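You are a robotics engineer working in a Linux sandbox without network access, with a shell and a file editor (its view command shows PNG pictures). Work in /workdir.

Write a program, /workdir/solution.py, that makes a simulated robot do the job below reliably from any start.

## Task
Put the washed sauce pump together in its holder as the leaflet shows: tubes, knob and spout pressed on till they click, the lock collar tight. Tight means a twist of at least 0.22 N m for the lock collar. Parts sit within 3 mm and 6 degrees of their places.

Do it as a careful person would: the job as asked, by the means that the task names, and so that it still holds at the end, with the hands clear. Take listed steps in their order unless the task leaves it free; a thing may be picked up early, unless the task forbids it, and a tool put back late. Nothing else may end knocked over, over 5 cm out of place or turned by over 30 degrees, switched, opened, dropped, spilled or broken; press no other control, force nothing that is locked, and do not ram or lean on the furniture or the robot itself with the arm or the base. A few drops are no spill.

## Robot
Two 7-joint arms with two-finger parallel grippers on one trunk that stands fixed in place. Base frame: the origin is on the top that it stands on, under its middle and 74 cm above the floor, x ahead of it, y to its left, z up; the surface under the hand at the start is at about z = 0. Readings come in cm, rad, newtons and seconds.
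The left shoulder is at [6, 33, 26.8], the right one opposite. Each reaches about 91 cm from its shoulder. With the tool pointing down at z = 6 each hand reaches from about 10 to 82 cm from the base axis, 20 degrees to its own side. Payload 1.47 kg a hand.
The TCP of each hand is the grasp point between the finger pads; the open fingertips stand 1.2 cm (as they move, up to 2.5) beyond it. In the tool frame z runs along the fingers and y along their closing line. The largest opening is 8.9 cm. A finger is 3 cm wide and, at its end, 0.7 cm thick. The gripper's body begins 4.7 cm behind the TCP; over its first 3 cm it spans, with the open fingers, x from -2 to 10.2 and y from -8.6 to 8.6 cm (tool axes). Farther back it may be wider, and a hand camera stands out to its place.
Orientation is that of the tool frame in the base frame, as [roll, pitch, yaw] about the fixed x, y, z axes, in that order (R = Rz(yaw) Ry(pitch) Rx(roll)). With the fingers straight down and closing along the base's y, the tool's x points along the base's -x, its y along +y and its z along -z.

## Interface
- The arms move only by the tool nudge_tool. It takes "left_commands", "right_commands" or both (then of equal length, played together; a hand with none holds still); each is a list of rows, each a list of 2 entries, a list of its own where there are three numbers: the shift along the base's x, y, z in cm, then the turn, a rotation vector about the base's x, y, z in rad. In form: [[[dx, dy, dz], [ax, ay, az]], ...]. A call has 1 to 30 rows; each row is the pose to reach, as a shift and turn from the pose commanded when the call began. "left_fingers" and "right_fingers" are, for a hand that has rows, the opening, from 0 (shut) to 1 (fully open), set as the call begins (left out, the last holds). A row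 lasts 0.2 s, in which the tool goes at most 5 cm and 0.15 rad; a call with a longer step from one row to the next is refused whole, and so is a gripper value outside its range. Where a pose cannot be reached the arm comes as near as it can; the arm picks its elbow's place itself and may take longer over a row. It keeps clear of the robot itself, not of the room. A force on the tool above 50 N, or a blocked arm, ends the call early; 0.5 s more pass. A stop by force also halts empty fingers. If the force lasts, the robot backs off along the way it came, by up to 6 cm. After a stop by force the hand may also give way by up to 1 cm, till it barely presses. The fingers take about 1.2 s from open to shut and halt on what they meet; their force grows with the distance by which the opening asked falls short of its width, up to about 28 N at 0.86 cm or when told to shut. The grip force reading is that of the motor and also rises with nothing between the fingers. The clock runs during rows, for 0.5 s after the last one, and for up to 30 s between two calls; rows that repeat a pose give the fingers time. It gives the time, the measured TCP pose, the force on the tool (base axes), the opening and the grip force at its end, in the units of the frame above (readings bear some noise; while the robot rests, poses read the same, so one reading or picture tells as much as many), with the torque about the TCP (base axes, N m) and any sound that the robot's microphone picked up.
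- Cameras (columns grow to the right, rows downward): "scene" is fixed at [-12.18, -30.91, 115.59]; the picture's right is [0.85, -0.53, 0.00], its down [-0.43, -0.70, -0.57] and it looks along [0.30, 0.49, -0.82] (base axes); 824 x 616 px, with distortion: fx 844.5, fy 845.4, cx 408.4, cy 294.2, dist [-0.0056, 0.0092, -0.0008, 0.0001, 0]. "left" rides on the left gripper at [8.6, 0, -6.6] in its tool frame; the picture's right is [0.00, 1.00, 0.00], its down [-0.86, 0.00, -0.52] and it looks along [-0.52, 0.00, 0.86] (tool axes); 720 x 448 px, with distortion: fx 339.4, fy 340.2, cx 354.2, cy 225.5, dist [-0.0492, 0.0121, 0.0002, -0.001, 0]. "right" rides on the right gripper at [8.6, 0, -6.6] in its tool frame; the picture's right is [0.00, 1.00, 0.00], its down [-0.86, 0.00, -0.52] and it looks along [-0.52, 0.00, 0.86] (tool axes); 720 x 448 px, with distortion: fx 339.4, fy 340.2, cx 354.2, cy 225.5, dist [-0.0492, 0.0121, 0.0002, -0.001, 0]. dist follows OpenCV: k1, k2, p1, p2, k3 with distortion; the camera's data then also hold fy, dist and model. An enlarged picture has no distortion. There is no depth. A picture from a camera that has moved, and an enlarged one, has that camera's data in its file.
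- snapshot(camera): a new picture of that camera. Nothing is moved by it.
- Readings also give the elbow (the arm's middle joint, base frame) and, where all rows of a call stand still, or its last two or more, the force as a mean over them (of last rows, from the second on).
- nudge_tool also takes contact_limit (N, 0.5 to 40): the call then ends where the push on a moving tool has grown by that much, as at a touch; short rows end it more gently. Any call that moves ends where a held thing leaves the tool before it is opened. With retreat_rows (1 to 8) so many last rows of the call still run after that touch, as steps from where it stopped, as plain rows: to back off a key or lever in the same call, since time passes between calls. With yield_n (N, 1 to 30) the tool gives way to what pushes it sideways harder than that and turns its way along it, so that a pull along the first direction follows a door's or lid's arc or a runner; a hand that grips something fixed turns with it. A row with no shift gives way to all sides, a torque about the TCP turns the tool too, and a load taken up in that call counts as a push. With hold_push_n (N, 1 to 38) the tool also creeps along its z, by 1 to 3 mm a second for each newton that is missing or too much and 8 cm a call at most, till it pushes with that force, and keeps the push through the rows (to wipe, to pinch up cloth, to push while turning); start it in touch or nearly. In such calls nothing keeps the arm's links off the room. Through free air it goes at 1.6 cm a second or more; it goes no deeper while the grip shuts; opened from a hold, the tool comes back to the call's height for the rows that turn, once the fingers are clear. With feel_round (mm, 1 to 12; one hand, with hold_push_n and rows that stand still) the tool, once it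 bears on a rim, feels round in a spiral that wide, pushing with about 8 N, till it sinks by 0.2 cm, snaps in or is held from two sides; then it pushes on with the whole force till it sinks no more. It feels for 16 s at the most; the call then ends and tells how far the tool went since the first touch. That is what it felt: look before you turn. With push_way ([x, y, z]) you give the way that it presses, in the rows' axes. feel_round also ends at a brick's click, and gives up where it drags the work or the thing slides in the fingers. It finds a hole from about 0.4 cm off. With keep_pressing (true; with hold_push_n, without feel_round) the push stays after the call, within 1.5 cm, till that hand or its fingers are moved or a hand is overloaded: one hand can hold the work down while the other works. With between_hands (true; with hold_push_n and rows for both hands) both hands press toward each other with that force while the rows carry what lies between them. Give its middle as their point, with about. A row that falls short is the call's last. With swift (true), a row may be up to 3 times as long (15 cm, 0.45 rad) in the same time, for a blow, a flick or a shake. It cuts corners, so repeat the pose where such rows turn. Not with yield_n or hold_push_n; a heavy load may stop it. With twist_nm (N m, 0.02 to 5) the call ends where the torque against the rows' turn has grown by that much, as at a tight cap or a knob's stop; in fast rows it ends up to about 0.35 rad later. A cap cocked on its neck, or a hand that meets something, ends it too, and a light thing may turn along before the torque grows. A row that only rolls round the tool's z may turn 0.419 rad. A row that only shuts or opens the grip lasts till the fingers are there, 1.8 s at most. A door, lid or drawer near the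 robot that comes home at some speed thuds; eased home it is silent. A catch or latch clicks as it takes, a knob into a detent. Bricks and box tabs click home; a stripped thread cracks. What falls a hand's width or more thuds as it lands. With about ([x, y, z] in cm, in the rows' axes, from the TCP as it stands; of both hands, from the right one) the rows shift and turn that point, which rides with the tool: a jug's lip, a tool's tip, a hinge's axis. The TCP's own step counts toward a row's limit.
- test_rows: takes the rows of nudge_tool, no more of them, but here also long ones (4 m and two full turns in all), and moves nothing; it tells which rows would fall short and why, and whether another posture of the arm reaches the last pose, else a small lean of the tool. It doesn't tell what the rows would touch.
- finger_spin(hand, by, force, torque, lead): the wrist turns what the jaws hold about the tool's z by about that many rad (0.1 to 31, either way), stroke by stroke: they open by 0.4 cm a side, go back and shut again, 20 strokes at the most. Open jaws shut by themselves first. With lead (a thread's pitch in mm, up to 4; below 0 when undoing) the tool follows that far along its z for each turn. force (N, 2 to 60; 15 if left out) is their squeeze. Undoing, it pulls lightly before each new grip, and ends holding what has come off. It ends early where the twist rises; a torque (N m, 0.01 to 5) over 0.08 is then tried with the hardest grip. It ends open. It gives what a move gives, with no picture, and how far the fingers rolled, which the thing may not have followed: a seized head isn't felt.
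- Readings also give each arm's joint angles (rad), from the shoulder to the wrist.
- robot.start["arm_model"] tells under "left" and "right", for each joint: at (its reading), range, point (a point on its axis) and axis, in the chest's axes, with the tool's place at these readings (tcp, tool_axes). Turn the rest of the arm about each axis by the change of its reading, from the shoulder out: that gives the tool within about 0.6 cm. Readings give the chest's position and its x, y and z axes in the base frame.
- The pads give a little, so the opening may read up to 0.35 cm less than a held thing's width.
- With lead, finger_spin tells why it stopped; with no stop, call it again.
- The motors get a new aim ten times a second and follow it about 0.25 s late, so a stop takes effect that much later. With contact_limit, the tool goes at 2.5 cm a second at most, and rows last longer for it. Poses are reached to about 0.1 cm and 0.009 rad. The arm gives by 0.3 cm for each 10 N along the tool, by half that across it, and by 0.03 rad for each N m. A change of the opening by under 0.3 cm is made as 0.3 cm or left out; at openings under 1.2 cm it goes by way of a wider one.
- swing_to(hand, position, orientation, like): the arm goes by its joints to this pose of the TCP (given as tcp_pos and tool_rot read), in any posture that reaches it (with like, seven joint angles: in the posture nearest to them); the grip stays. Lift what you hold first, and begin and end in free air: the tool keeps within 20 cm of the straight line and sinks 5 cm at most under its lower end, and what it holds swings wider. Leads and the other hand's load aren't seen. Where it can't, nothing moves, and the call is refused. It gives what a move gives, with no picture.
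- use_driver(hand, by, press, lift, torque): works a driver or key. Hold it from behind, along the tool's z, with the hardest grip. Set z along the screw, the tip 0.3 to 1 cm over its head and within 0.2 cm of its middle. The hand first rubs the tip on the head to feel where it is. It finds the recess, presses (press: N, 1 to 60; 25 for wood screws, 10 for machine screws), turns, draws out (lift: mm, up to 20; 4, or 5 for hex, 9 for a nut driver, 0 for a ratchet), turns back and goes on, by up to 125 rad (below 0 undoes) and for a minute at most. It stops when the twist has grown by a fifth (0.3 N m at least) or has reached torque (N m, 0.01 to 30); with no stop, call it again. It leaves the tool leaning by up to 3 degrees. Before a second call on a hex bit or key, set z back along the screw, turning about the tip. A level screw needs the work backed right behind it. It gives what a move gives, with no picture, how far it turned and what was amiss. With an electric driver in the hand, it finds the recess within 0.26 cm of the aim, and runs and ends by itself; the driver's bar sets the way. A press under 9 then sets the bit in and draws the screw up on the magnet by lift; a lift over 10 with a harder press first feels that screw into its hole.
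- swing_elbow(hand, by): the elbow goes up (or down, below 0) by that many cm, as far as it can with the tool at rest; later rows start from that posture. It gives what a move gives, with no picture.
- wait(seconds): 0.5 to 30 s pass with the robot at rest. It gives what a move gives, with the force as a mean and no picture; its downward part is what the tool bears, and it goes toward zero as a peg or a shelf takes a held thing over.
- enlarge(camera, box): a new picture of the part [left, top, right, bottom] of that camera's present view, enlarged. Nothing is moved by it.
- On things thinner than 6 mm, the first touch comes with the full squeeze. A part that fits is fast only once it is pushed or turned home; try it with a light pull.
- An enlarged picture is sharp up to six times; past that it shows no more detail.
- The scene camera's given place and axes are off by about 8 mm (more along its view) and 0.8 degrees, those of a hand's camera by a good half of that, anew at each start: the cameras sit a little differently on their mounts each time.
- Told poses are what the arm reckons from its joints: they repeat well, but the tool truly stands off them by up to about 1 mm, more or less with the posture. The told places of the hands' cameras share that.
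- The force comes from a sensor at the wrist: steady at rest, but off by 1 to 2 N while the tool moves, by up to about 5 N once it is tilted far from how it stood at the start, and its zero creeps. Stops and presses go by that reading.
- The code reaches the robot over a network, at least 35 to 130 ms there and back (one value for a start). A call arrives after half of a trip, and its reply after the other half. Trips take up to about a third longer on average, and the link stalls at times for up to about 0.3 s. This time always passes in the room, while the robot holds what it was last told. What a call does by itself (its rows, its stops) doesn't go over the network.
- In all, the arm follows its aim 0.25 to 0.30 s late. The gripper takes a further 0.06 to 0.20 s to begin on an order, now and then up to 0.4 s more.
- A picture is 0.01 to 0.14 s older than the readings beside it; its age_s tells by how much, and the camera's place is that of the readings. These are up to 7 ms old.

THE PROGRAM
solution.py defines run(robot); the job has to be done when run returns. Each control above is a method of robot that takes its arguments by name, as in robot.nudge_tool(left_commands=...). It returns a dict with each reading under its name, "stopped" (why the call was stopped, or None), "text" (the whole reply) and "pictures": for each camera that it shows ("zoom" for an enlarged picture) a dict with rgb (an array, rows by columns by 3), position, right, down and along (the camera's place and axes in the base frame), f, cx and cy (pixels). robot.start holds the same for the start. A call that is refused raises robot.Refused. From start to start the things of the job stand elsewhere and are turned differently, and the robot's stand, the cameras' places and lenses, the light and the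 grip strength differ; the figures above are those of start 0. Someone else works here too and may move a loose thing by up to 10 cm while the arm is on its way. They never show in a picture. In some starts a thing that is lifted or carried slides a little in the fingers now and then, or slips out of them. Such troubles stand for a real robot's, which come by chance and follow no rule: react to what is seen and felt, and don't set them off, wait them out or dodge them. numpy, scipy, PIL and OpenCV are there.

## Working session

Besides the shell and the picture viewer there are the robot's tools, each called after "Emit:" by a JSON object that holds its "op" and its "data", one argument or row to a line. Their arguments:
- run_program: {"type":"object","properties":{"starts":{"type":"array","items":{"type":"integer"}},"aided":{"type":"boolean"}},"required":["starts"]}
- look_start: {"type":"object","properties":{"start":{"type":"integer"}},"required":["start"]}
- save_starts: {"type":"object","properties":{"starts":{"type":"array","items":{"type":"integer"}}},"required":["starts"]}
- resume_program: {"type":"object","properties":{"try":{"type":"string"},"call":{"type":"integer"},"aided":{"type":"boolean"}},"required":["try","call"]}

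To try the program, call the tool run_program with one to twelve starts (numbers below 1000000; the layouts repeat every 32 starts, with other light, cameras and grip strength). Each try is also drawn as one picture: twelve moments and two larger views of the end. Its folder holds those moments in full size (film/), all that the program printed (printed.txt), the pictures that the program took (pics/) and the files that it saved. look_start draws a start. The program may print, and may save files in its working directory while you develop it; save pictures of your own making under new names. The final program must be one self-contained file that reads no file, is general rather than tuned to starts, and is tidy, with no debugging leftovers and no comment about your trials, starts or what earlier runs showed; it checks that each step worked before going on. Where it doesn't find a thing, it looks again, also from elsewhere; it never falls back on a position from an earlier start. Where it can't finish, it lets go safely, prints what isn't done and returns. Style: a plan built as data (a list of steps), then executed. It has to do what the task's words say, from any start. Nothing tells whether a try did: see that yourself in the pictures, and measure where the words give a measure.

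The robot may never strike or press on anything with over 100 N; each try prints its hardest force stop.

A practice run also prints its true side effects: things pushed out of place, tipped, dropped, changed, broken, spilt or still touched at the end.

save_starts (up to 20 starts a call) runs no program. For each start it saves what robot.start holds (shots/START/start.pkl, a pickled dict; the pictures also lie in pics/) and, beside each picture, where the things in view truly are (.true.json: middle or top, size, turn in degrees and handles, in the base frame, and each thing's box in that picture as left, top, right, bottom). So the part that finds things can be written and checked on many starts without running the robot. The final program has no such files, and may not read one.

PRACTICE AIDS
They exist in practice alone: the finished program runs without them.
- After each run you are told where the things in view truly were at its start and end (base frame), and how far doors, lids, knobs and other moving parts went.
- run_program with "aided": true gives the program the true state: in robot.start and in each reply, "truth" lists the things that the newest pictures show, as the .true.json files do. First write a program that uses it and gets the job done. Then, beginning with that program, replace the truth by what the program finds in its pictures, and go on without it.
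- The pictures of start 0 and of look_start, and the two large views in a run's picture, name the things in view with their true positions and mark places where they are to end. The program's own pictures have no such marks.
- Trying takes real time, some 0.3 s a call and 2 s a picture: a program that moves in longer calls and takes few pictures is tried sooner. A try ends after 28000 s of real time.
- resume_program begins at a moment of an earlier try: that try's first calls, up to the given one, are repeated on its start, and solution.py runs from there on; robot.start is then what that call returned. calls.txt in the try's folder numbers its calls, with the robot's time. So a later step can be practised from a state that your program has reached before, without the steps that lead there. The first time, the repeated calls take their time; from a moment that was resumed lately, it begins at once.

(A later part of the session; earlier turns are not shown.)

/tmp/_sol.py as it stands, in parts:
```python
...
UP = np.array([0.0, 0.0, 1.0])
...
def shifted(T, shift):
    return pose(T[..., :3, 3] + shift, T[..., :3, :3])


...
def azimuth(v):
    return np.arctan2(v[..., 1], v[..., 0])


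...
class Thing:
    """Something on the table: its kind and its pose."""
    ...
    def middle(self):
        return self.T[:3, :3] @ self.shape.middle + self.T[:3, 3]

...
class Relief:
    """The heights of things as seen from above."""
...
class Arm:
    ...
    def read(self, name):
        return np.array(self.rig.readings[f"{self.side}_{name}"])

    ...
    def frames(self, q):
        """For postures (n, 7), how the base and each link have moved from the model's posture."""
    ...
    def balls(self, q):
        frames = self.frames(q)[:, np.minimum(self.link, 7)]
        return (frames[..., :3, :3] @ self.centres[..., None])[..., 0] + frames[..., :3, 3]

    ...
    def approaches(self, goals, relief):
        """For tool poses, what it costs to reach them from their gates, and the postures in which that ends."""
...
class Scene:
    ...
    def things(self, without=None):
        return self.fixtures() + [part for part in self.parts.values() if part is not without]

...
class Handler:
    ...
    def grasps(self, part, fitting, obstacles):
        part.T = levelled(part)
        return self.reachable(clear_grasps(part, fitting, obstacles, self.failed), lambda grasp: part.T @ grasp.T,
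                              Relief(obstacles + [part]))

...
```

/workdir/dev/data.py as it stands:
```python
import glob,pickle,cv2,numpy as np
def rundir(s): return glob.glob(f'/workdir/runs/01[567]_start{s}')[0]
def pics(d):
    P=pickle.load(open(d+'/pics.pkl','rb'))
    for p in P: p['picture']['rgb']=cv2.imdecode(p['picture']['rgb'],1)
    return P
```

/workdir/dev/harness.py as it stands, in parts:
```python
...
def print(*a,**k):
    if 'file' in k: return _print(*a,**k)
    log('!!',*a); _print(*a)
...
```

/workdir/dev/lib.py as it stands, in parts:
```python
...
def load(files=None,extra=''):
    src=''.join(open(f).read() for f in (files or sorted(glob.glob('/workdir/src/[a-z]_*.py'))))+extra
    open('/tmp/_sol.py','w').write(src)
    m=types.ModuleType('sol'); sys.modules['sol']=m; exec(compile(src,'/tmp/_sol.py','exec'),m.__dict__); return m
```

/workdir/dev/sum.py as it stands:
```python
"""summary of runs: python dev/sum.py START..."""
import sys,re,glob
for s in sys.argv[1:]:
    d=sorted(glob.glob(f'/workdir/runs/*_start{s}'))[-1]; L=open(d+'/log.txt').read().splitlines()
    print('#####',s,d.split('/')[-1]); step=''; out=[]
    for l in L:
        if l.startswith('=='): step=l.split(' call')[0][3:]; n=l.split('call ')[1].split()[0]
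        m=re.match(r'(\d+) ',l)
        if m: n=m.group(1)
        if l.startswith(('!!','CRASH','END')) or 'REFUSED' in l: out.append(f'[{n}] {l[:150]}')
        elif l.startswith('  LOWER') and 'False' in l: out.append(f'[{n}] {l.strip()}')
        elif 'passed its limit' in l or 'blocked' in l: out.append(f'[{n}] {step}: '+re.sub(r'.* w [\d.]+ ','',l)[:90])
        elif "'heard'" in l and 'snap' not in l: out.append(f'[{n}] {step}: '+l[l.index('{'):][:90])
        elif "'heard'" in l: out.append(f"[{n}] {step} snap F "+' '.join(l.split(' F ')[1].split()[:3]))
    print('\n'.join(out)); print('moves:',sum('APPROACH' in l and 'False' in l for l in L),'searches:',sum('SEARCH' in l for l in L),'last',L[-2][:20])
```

View /tmp/v.png

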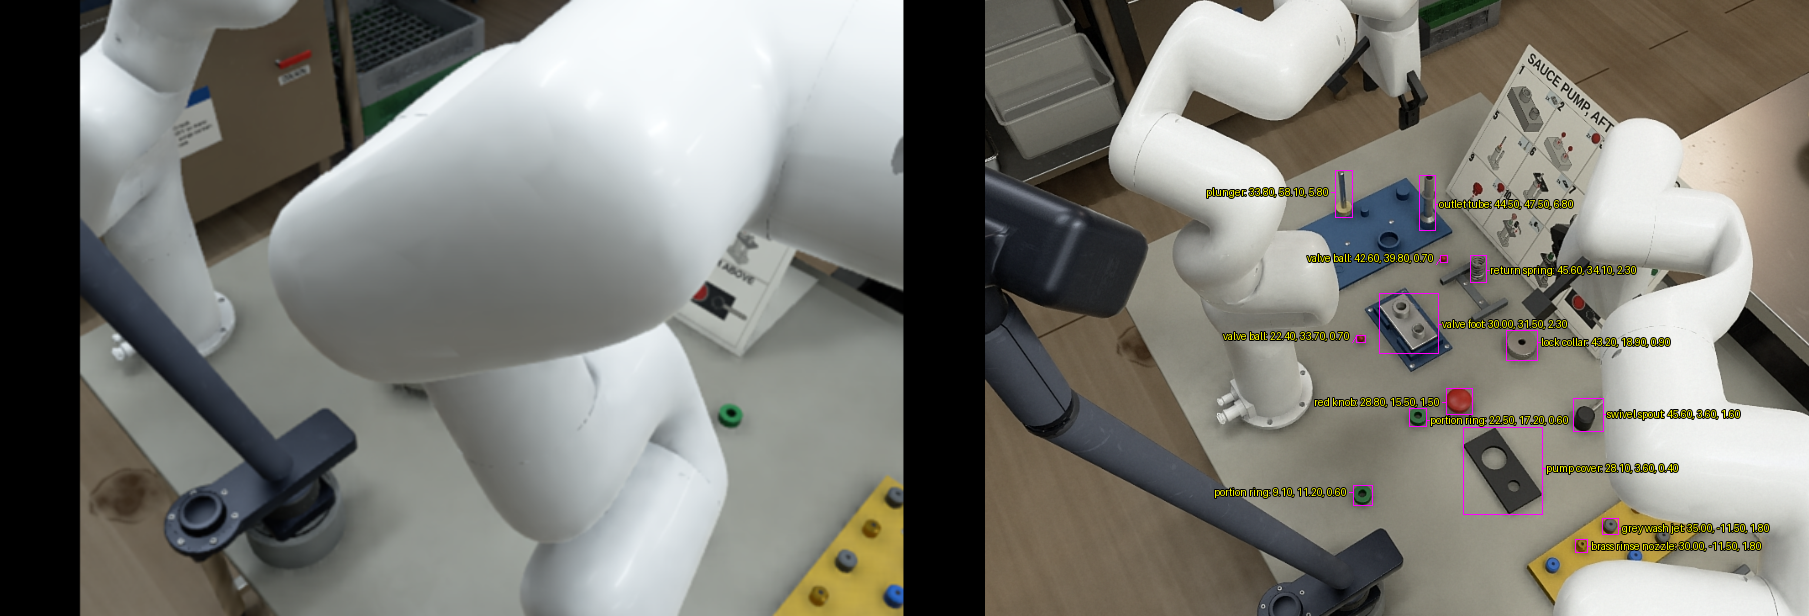

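```bash
cd /workdir; cat > /tmp/q.py <<'E'
exec(open('/workdir/dev/vis.py').read()); from rec import *
R=Run(170,S); B,v,tr=R.at(551); a=B.arm; r=B.rig.right
print('range',r.lowest,r.highest,'parked',r.joints)
def beside(q,qr):
    b=a.balls(q[None])[0]; o=r.balls(qr[None])[0]
    d=np.linalg.norm(b[:,None]-o,axis=2)-a.radii[:,None]-r.radii
    i,j=np.unravel_index(d.argmin(),d.shape); return round(d.min(),1),a.link[i],r.link[j],b[i],o[j]
stops=[np.array(R.R[n][1]['left_joint angles']) for n in (656,657,660,663,746)]
qr=np.array(R.R[660][1]['right_joint angles'])
for q in stops: print(beside(q,qr))
for q1,q2,q3,q4 in ((-2.6,0,1.1,1.9),(-2.6,0,1.1,2.1),(-2.6,0.2,1.2,1.9),(-2.8,0.3,1.4,1.9),(-1.6,0.2,0,1.6),(-2.2,0.2,0.7,1.8)):
    qq=np.array([q1,q2,q3,q4,0,np.pi-q4-q2,-1.4]); T=r.frames(qq[None])[0,7]@r.tcp
    bb=r.balls(qq[None])[0]
    print(qq,T[:3,3],T[:3,2],'extent',(bb-r.radii[:,None]).min(0),[beside(q,qq)[0] for q in stops])
# initial positions
import glob
P=[]
for s in range(128,160):
    f=pickle.load(open(f'/workdir/dev/found/{s}.pkl','rb'))
    for n,(k,T) in f['parts'].items(): P.append((np.linalg.norm(Thing(k,T).middle[:2]-(6,-33)),s,n,Thing(k,T).middle))
for p in sorted(P,key=lambda p:p[0])[:10]: print(p)
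E
python /tmp/q.py
```

```text
range [-3.05 -2.02 -3.05 -0.05 -3.05 -1.66 -3.05] [3.05 2.06 3.05 3.16 3.05 3.11 3.05] parked [-1.29 -0.47 -0.07  2.05 -0.03  1.56 -1.36]
(np.float64(7.6), np.int64(8), np.int64(2), array([ 21.88, -23.95,  15.57]), array([ 14.16, -30.63,  26.82]))
(np.float64(3.8), np.int64(8), np.int64(1), array([ 14.65, -25.93,  15.55]), array([  5.99, -32.99,  16.82]))
(np.float64(0.2), np.int64(8), np.int64(2), array([ 15.13, -25.71,  20.9 ]), array([ 14.16, -30.63,  26.82]))
(np.float64(0.1), np.int64(8), np.int64(2), array([ 15.15, -25.77,  20.99]), array([ 14.16, -30.63,  26.82]))
(np.float64(5.2), np.int64(6), np.int64(2), array([ 10.99, -15.39,  27.13]), array([ 13.41, -28.03,  32.18]))
[-2.6   0.    1.1   1.9   0.    1.24 -1.4 ] [  9.38 -80.63  27.7 ] [-0.  0. -1.] extent [ -6.42 -88.11  -6.48] [np.float64(10.9), np.float64(3.8), np.float64(4.3), np.float64(4.3), np.float64(7.2)]
[-2.6   0.    1.1   2.1   0.    1.04 -1.4 ] [  9.28 -79.2   20.84] [-0.  0. -1.] extent [ -6.42 -86.67  -6.48] [np.float64(10.9), np.float64(3.8), np.float64(4.3), np.float64(4.3), np.float64(7.2)]
[-2.6   0.2   1.2   1.9   0.    1.04 -1.4 ] [ 14.76 -84.84  25.87] [ 0.2  -0.09 -0.97] extent [-10.63 -91.79  -6.48] [np.float64(10.9), np.float64(3.8), np.float64(4.3), np.float64(4.3), np.float64(7.2)]
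[-2.8   0.3   1.4   1.9   0.    0.94 -1.4 ] [ 14.52 -87.19  28.11] [ 0.32 -0.2  -0.93] extent [-13.6  -93.51  -6.48] [np.float64(10.9), np.float64(3.8), np.float64(4.3), np.float64(4.3), np.float64(7.2)]
[-1.6   0.2   0.    1.6   0.    1.34 -1.4 ] [  4.43 -86.64  29.58] [-0.  0. -1.] extent [ -7.13 -94.04  -6.48] [np.float64(8.8), np.float64(3.8), np.float64(2.0), np.float64(1.9), np.float64(7.2)]
[-2.2   0.2   0.7   1.8   0.    1.14 -1.4 ] [  9.46 -85.95  25.07] [ 0.13 -0.04 -0.99] extent [ -9.74 -93.2   -6.48] [np.float64(10.9), np.float64(3.8), np.float64(4.3), np.float64(4.3), np.float64(7.2)]
(np.float64(9.12033907776962), 133, 'ring 2', array([ 13.19, -27.39,   0.6 ]))
(np.float64(14.164183510718013), 158, 'ring 1', array([ 13.87, -21.22,   0.6 ]))
(np.float64(16.30885004215962), 139, 'collar', array([ 21.43, -27.72,   0.85]))
(np.float64(18.193301994873266), 154, 'collar', array([ 23.79, -29.19,   0.85]))
(np.float64(19.561220156836278), 140, 'collar', array([  4.83, -13.47,   0.85]))
(np.float64(19.723834772804167), 153, 'collar', array([ 20.95, -20.13,   0.85]))
(np.float64(20.42665286759671), 130, 'spout', array([ 14.63, -14.48,   1.55]))
(np.float64(21.43914161769781), 145, 'ring 2', array([ 11.86, -12.38,   0.6 ]))
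(np.float64(21.864380650728602), 147, 'collar', array([ 24.95, -22.09,   0.85]))
(np.float64(22.035082618939505), 149, 'collar', array([ 10.  , -11.33,   0.85]))
```

View /workdir/runs/020_start170/film.png

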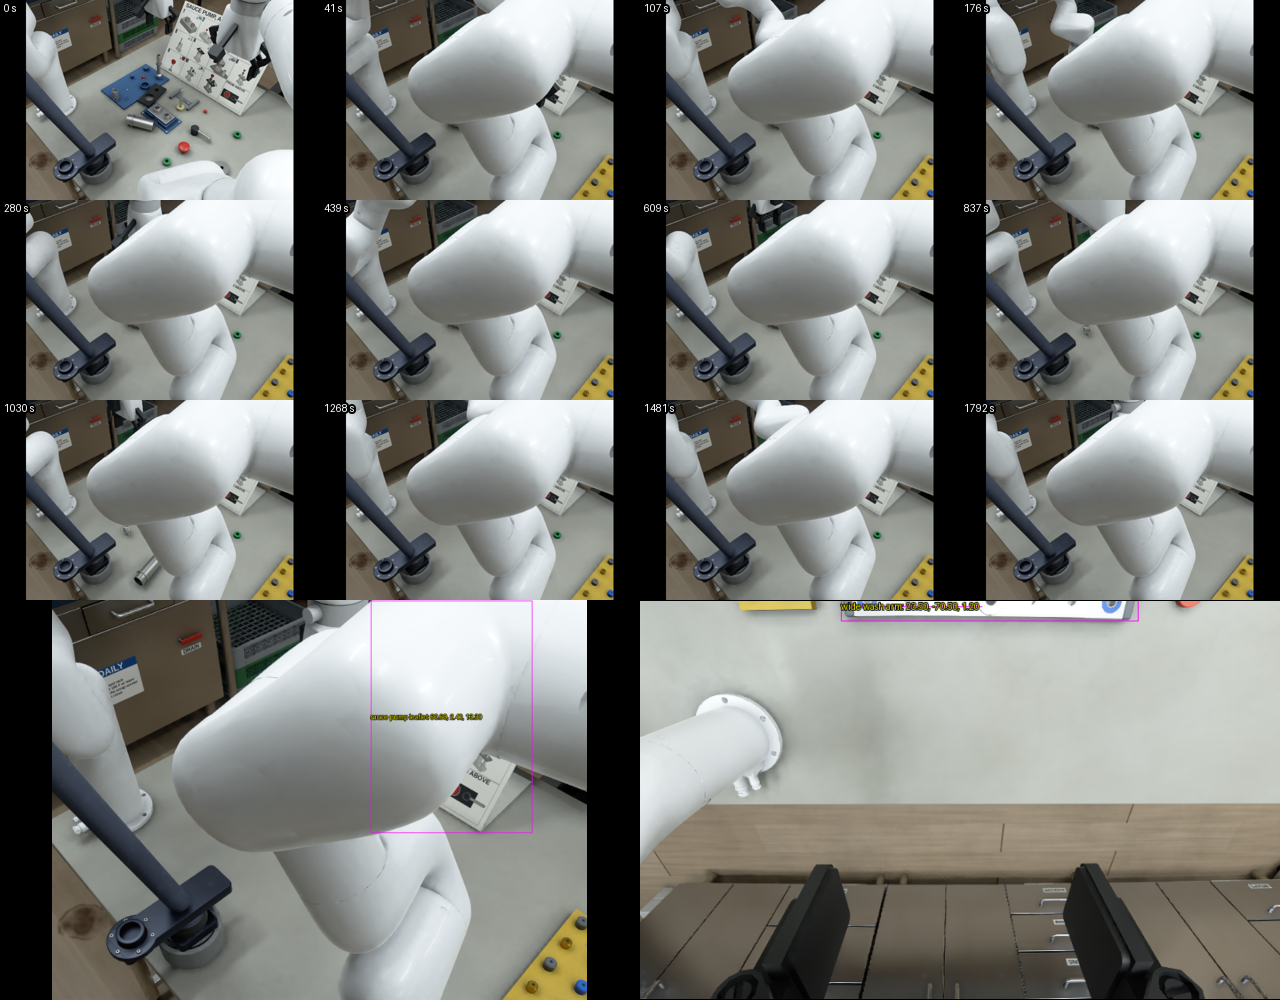

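```bash
cd /workdir; python dev/sum.py 165 162 163 166 | cut -c1-140; grep -c "meet the other arm" runs/01[89]*/log.txt runs/020*/log.txt
```

```text
##### 165 019_start165
[239] !! lay_ready cover: the cover could not be laid ready
[252] !! lay_ready barrel: no grasp was found for the ring
[264] !! lay_ready barrel: no grasp was found for the ring
[276] !! lay_ready barrel: no grasp was found for the ring
[288] !! lay_ready barrel: no grasp was found for the ring
[300] !! lay_ready barrel: no grasp was found for the ring
[312] !! lay_ready barrel: no grasp was found for the ring
[324] !! lay_ready barrel: no grasp was found for the ring
[336] !! lay_ready barrel: no grasp was found for the ring
[338] !! not done: barrel, tube, spring, plunger, cover, collar, ring 1, ring 2, knob, spout
[338] END cpu 261
moves: 86 searches: 11 last !! not done: barrel,
##### 162 018_start162
[104] !! lay_ready cover: no grasp was found for the cover
[104] !! lay_ready cover: no grasp was found for the cover
[104] !! lay_ready cover: no grasp was found for the cover
[104] !! lay_ready cover: no grasp was found for the cover
[104] !! lay_ready cover: no grasp was found for the cover
[104] !! lay_ready cover: no grasp was found for the cover
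[104] !! not done: ball 1, ball 2, barrel, tube, spring, plunger, cover, collar, ring 1, ring 2, knob, spout
[105] END cpu 52
moves: 10 searches: 11 last 105 t150 nul 6  p 39
##### 163 018_start163
[195] !! lay_ready collar: the left arm was stopped: out of reach
[269] !! lay_ready ring 1: no grasp was found for the cover
[343] !! lay_ready ring 1: no grasp was found for the cover
[417] !! lay_ready ring 1: no grasp was found for the cover
[491] !! lay_ready ring 1: no grasp was found for the cover
[565] !! lay_ready ring 1: no grasp was found for the cover
[639] !! lay_ready ring 1: no grasp was found for the cover
[639] !! not done: ball 1, ball 2, barrel, tube, spring, plunger, cover, collar, ring 1, ring 2, knob, spout
[640] END cpu 98
moves: 36 searches: 11 last 640 t450 nul 7  p 15
##### 166 019_start166
[150] !! lay_ready barrel: the fingers did not shut on the barrel
[219] !! lay_ready barrel: the fingers did not shut on the barrel
[288] !! lay_ready barrel: the fingers did not shut on the barrel
[358] !! lay_ready barrel: the fingers did not shut on the barrel
[451] !! lay_ready plunger: the plunger left the fingers
[512] !! lay_ready plunger: no grasp was found for the plunger
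[512] !! lay_ready plunger: no grasp was found for the plunger
[512] !! lay_ready plunger: no grasp was found for the plunger
[512] !! lay_ready plunger: no grasp was found for the plunger
[512] !! lay_ready plunger: no grasp was found for the plunger
[512] !! lay_ready plunger: no grasp was found for the plunger
[512] !! lay_ready plunger: no grasp was found for the plunger
[513] !! not done: barrel, tube, spring, plunger, cover, collar, ring 1, ring 2, knob, spout
[513] END cpu 92
moves: 14 searches: 16 last !! not done: barrel,
runs/018_start160/log.txt:0
runs/018_start161/log.txt:0
runs/018_start162/log.txt:0
runs/018_start163/log.txt:404
runs/019_start164/log.txt:0
runs/019_start165/log.txt:0
runs/019_start166/log.txt:0
runs/020_start167/log.txt:7
runs/020_start168/log.txt:0
runs/020_start169/log.txt:0
runs/020_start170/log.txt:21
```

```bash
cd /workdir; python - <<'E'
import cv2
ims=[cv2.imread(f'runs/{r}/film.png')[600:,640:] for r in ('020_start169','020_start168','018_start161','019_start164')]
cv2.imwrite('/tmp/v.png',cv2.vconcat([cv2.hconcat(ims[:2]),cv2.hconcat(ims[2:])]))
E
```

```text
(no output)
```

View /tmp/v.png

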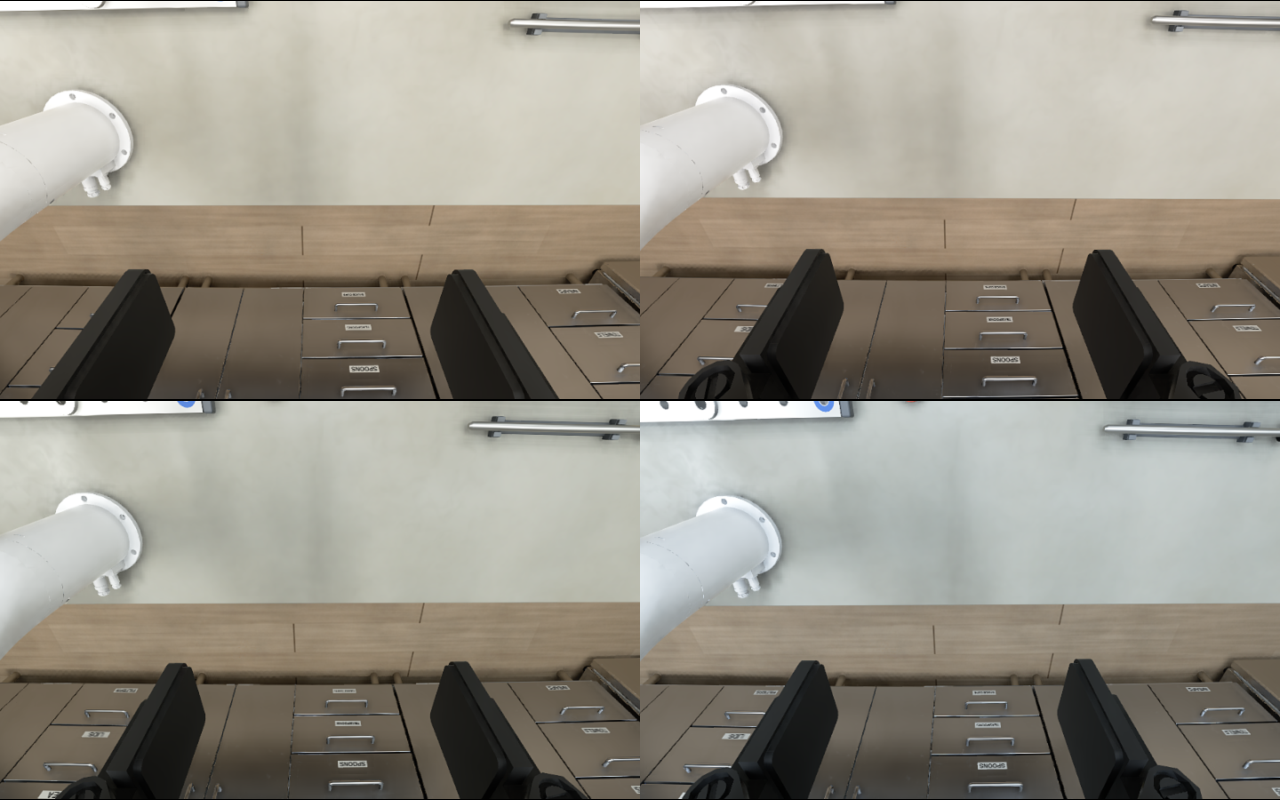

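```bash
cd /workdir; cat > /tmp/q.py <<'E'
exec(open('/workdir/dev/vis.py').read()); from rec import *
R=Run(170,S); n=max(k for k in R.states if k<607); B,v,tr=R.at(n); a=B.arm; r=B.rig.right; sc=B.scene
def beside(q,qr):
    b=a.balls(q[None])[0]; o=r.balls(qr[None])[0]
    d=np.linalg.norm(b[:,None]-o,axis=2)-a.radii[:,None]-r.radii
    i,j=np.unravel_index(d.argmin(),d.shape); return round(d.min(),1),int(a.link[i]),int(r.link[j]),b[i],o[j]
part=sc.parts['barrel']; print(part.middle,r.joints)
rel=Relief(sc.things())
for c,g in itertools.islice(B.handler.grasps(part,True,sc.things(without=part)),24):
    tool=part.T@g.T
    for dz in (0,6.5):
        cost,q=a.approaches(shifted(tool,dz*UP)[None],rel)
        print(f'{c:.1f} yaw {azimuth(tool[:3,0]):.2f} dz {dz}',cost,beside(q[0],r.joints),beside(q[0],np.array([-2.6,0,1.1,1.7,0,1.44,-1.4]))[0])
E
python /tmp/q.py | head -30; grep -n "meet the other" runs/018_start163/log.txt | sed -n '1p;2p;100p' | cut -c1-200;  grep -n -B3 -A3 "out of reach" runs/018_start163/log.txt | head -20 | cut -c1-260
```

```text
[ 20.61 -21.46   4.95] [-1.29 -0.47 -0.07  2.05 -0.03  1.56 -1.36]
0.8 yaw -1.57 dz 0 [1.52] (np.float64(1.5), 6, 2, array([ 20.61, -21.45,  34.67]), array([ 13.41, -28.03,  32.17])) 7.6
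0.8 yaw -1.57 dz 6.5 [inf] (np.float64(-1.0), 8, 2, array([ 20.61, -30.26,  25.43]), array([ 14.16, -30.63,  26.82])) 6.8
0.8 yaw -1.31 dz 0 [1.52] (np.float64(1.5), 6, 2, array([ 20.61, -21.45,  34.67]), array([ 13.41, -28.03,  32.17])) 7.0
0.8 yaw -1.31 dz 6.5 [1.67] (np.float64(1.2), 8, 2, array([ 20.61, -21.46,  30.93]), array([ 13.41, -28.03,  32.17])) 6.9
0.8 yaw -2.88 dz 0 [1.52] (np.float64(1.5), 6, 2, array([ 20.61, -21.46,  34.67]), array([ 13.41, -28.03,  32.17])) 3.9
0.8 yaw -2.88 dz 6.5 [inf] (np.float64(-0.3), 8, 2, array([ 12.11, -23.74,  25.43]), array([ 14.16, -30.63,  26.82])) 3.6
0.8 yaw -1.05 dz 0 [1.52] (np.float64(1.5), 6, 2, array([ 20.61, -21.45,  34.67]), array([ 13.41, -28.03,  32.17])) 6.4
0.8 yaw -1.05 dz 6.5 [1.82] (np.float64(1.0), 8, 2, array([ 15.84, -24.21,  22.43]), array([ 14.16, -30.63,  26.82])) 6.4
0.8 yaw 3.14 dz 0 [1.52] (np.float64(1.5), 6, 2, array([ 20.61, -21.46,  34.67]), array([ 13.41, -28.03,  32.17])) 5.7
0.8 yaw 3.14 dz 6.5 [1.67] (np.float64(1.2), 8, 2, array([ 14.61, -21.46,  28.93]), array([ 13.41, -28.03,  32.17])) 5.4
0.8 yaw -0.79 dz 0 [1.52] (np.float64(1.5), 6, 2, array([ 20.6 , -21.45,  34.67]), array([ 13.41, -28.03,  32.17])) 6.4
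0.8 yaw -0.79 dz 6.5 [inf] (np.float64(0.3), 8, 2, array([ 16.72, -25.35,  22.43]), array([ 14.16, -30.63,  26.82])) 6.4
0.8 yaw 2.88 dz 0 [1.52] (np.float64(1.5), 6, 2, array([ 20.61, -21.46,  34.67]), array([ 13.41, -28.03,  32.17])) 7.8
0.8 yaw 2.88 dz 6.5 [inf] (np.float64(0.7), 8, 2, array([ 19.18, -26.78,  22.43]), array([ 14.16, -30.63,  26.82])) 7.6
0.8 yaw -0.52 dz 0 [1.52] (np.float64(1.5), 6, 2, array([ 20.6 , -21.45,  34.67]), array([ 13.41, -28.03,  32.17])) 6.9
0.8 yaw -0.52 dz 6.5 [inf] (np.float64(0.2), 8, 2, array([ 17.86, -26.23,  22.43]), array([ 14.16, -30.63,  26.82])) 6.9
0.8 yaw 2.62 dz 0 [1.52] (np.float64(1.5), 6, 2, array([ 20.61, -21.46,  34.67]), array([ 13.41, -28.03,  32.17])) 6.9
0.8 yaw 2.62 dz 6.5 [inf] (np.float64(0.2), 8, 2, array([ 17.86, -26.23,  22.43]), array([ 14.16, -30.63,  26.82])) 6.9
0.8 yaw -0.26 dz 0 [1.52] (np.float64(1.5), 6, 2, array([ 20.6 , -21.45,  34.67]), array([ 13.41, -28.03,  32.17])) 7.8
0.8 yaw -0.26 dz 6.5 [inf] (np.float64(0.7), 8, 2, array([ 19.18, -26.78,  22.43]), array([ 14.16, -30.63,  26.82])) 7.8
0.8 yaw 2.36 dz 0 [1.52] (np.float64(1.5), 6, 2, array([ 20.61, -21.46,  34.67]), array([ 13.41, -28.03,  32.17])) 6.4
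0.8 yaw 2.36 dz 6.5 [inf] (np.float64(0.3), 8, 2, array([ 16.72, -25.35,  22.43]), array([ 14.16, -30.63,  26.82])) 6.4
0.8 yaw -0.00 dz 0 [1.52] (np.float64(1.5), 6, 2, array([ 20.6 , -21.45,  34.67]), array([ 13.41, -28.03,  32.17])) 8.6
0.8 yaw -0.00 dz 6.5 [1.67] (np.float64(1.2), 8, 2, array([ 20.61, -21.46,  30.93]), array([ 13.41, -28.03,  32.17])) 8.3
0.8 yaw 0.26 dz 0 [1.52] (np.float64(1.5), 6, 2, array([ 20.6 , -21.46,  34.67]), array([ 13.41, -28.03,  32.17])) 7.9
0.8 yaw 0.26 dz 6.5 [1.67] (np.float64(1.2), 8, 2, array([ 20.61, -21.46,  30.93]), array([ 13.41, -28.03,  32.17])) 7.6
0.8 yaw 0.52 dz 0 [1.52] (np.float64(1.5), 6, 2, array([ 20.6 , -21.46,  34.67]), array([ 13.41, -28.03,  32.17])) 7.4
0.8 yaw 0.52 dz 6.5 [inf] (np.float64(0.4), 8, 2, array([ 16.71, -23.71,  26.93]), array([ 14.16, -30.63,  26.82])) 7.2
0.8 yaw 0.79 dz 0 [1.52] (np.float64(1.5), 6, 2, array([ 20.6 , -21.46,  34.67]), array([ 13.41, -28.03,  32.17])) 7.4
200:195 t289 nul 3  p 15.81 -5.62 8.79 r -3.14 0.527 -1.576 F -0.8 0.7 -0.1 M -0.07 -0.09 -0.08 w 6.33  {'left hand out of reach, approached as far as the arm can': 'row 3 (row 3: the arm would meet t
203:196 t290 nul 2  p 15.79 -5.61 8.84 r -3.14 0.529 -1.576 F -1.0 0.6 0.0 M -0.07 -0.13 -0.08 w 6.33  {'left hand out of reach, approached as far as the arm can': 'row 1 (row 1: the arm would meet th
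321:306 test left left hand would fall short: row 1, 2, 3 (row 1: the arm would meet the other arm; short by 3.0 cm and 0.0 rad; another posture of the arm reaches the last pose)
197-192 t284 nul 1  p 15.78 -3.73 4.38 r -3.14 0.529 -1.576 F -0.8 0.8 -0.6 M -0.1 -0.09 -0.06 w 4.66  
198-193 t286 nul 10 limit=2.5 p 15.82 -3.76 3.12 r -3.14 0.529 -1.576 F -0.9 0.6 0.6 M -0.11 -0.08 -0.05 w 4.66 row 8: touch 
199-194 t287 nul 1 fingers=0.71 p 15.82 -3.76 3.11 r -3.14 0.529 -1.576 F -0.5 0.7 0.5 M -0.14 -0.06 -0.04 w 6.33  
200:195 t289 nul 3  p 15.81 -5.62 8.79 r -3.14 0.527 -1.576 F -0.8 0.7 -0.1 M -0.07 -0.09 -0.08 w 6.33  {'left hand out of reach, approached as far as the arm can': 'row 3 (row 3: the arm would meet the other arm; short by 0.4 cm and 0.0 rad)'}
201:!! lay_ready collar: the left arm was stopped: out of reach
202-== lay_ready ring 1 call 195 cpu 58
203:196 t290 nul 2  p 15.79 -5.61 8.84 r -3.14 0.529 -1.576 F -1.0 0.6 0.0 M -0.07 -0.13 -0.08 w 6.33  {'left hand out of reach, approached as far as the arm can': 'row 1 (row 1: the arm would meet the other arm; short by 2.7 cm and 0.0 rad)'}
204-197 t292 nul 1 fingers=0.52 p 15.79 -5.61 8.83 r -3.14 0.529 -1.576 F -0.9 0.6 0.0 M -0.07 -0.12 -0.08 w 4.62  
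205-198 test left left hand would fall short: row 1, 2, 3, 4, 5 (row 1: the arm would meet the other arm; short by 3.1 cm and 0.0 rad; another posture of the arm reaches the last pose)
206-199 test left left hand would fall short: row 2, 3, 4, 5, 6, 7, 8, 9 (row 2: the arm would meet the other arm; short by 3.0 cm and 0.07 rad; another posture of the arm reaches the last pose)
207:200 t293 nul 2  p 15.79 -5.61 8.83 r -3.14 0.529 -1.576 F -0.9 0.6 -0.1 M -0.06 -0.11 -0.08 w 4.62  {'left hand out of reach, approached as far as the arm can': 'row 1 (row 1: the arm would meet the other arm; short by 2.8 cm and 0.0 rad)'}
208-201 t293 nul 1 fingers=0.49 p 15.79 -5.61 8.83 r -3.14 0.529 -1.576 F -1.0 0.5 0.0 M -0.07 -0.13 -0.09 w 4.33  
209-202 test left left hand would fall short: row 1, 2, 3 (row 1: the arm would meet the other arm; short by 3.1 cm and 0.0 rad; another posture of the arm reaches the last pose)
210-203 test left left hand would fall short: row 2, 3, 4, 5, 6, 7, 8, 9 (row 2: the arm would meet the other arm; short by 3.0 cm and 0.07 rad; another posture of the arm reaches the last pose)
211-204 test left left hand would fall short: row 1, 2, 3 (row 1: the arm would meet the other arm; short by 3.0 cm and 0.0 rad; another posture of the arm reaches the last pose)
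212-205 test left left hand would fall short: row 2, 3, 4, 5, 6, 7, 8, 9 (row 2: the arm would meet the other arm; short by 3.0 cm and 0.07 rad; another posture of the arm reaches the last pose)
213:206 t295 nul 2  p 15.79 -5.6 8.83 r -3.14 0.529 -1.576 F -0.9 0.4 0.2 M -0.06 -0.12 -0.09 w 4.33  {'left hand out of reach, approached as far as the arm can': 'row 1 (row 1: the arm would meet the other arm; short by 2.8 cm and 0.0 rad)'}
214-207 t296 nul 1 fingers=0.52 p 15.79 -5.6 8.83 r -3.14 0.529 -1.576 F -0.8 0.7 0.1 M -0.1 -0.1 -0.08 w 4.62  
215-208 test left left hand would fall short: row 1, 2, 3 (row 1: the arm would meet the other arm; short by 6.2 cm and 0.0 rad; another posture of the arm reaches the last pose)
216-209 test left left hand would fall short: row 2, 3, 4, 5, 6, 7, 8, 9 (row 2: the arm would meet the other arm; short by 3.0 cm and 0.07 rad; another posture of the arm reaches the last pose)
```

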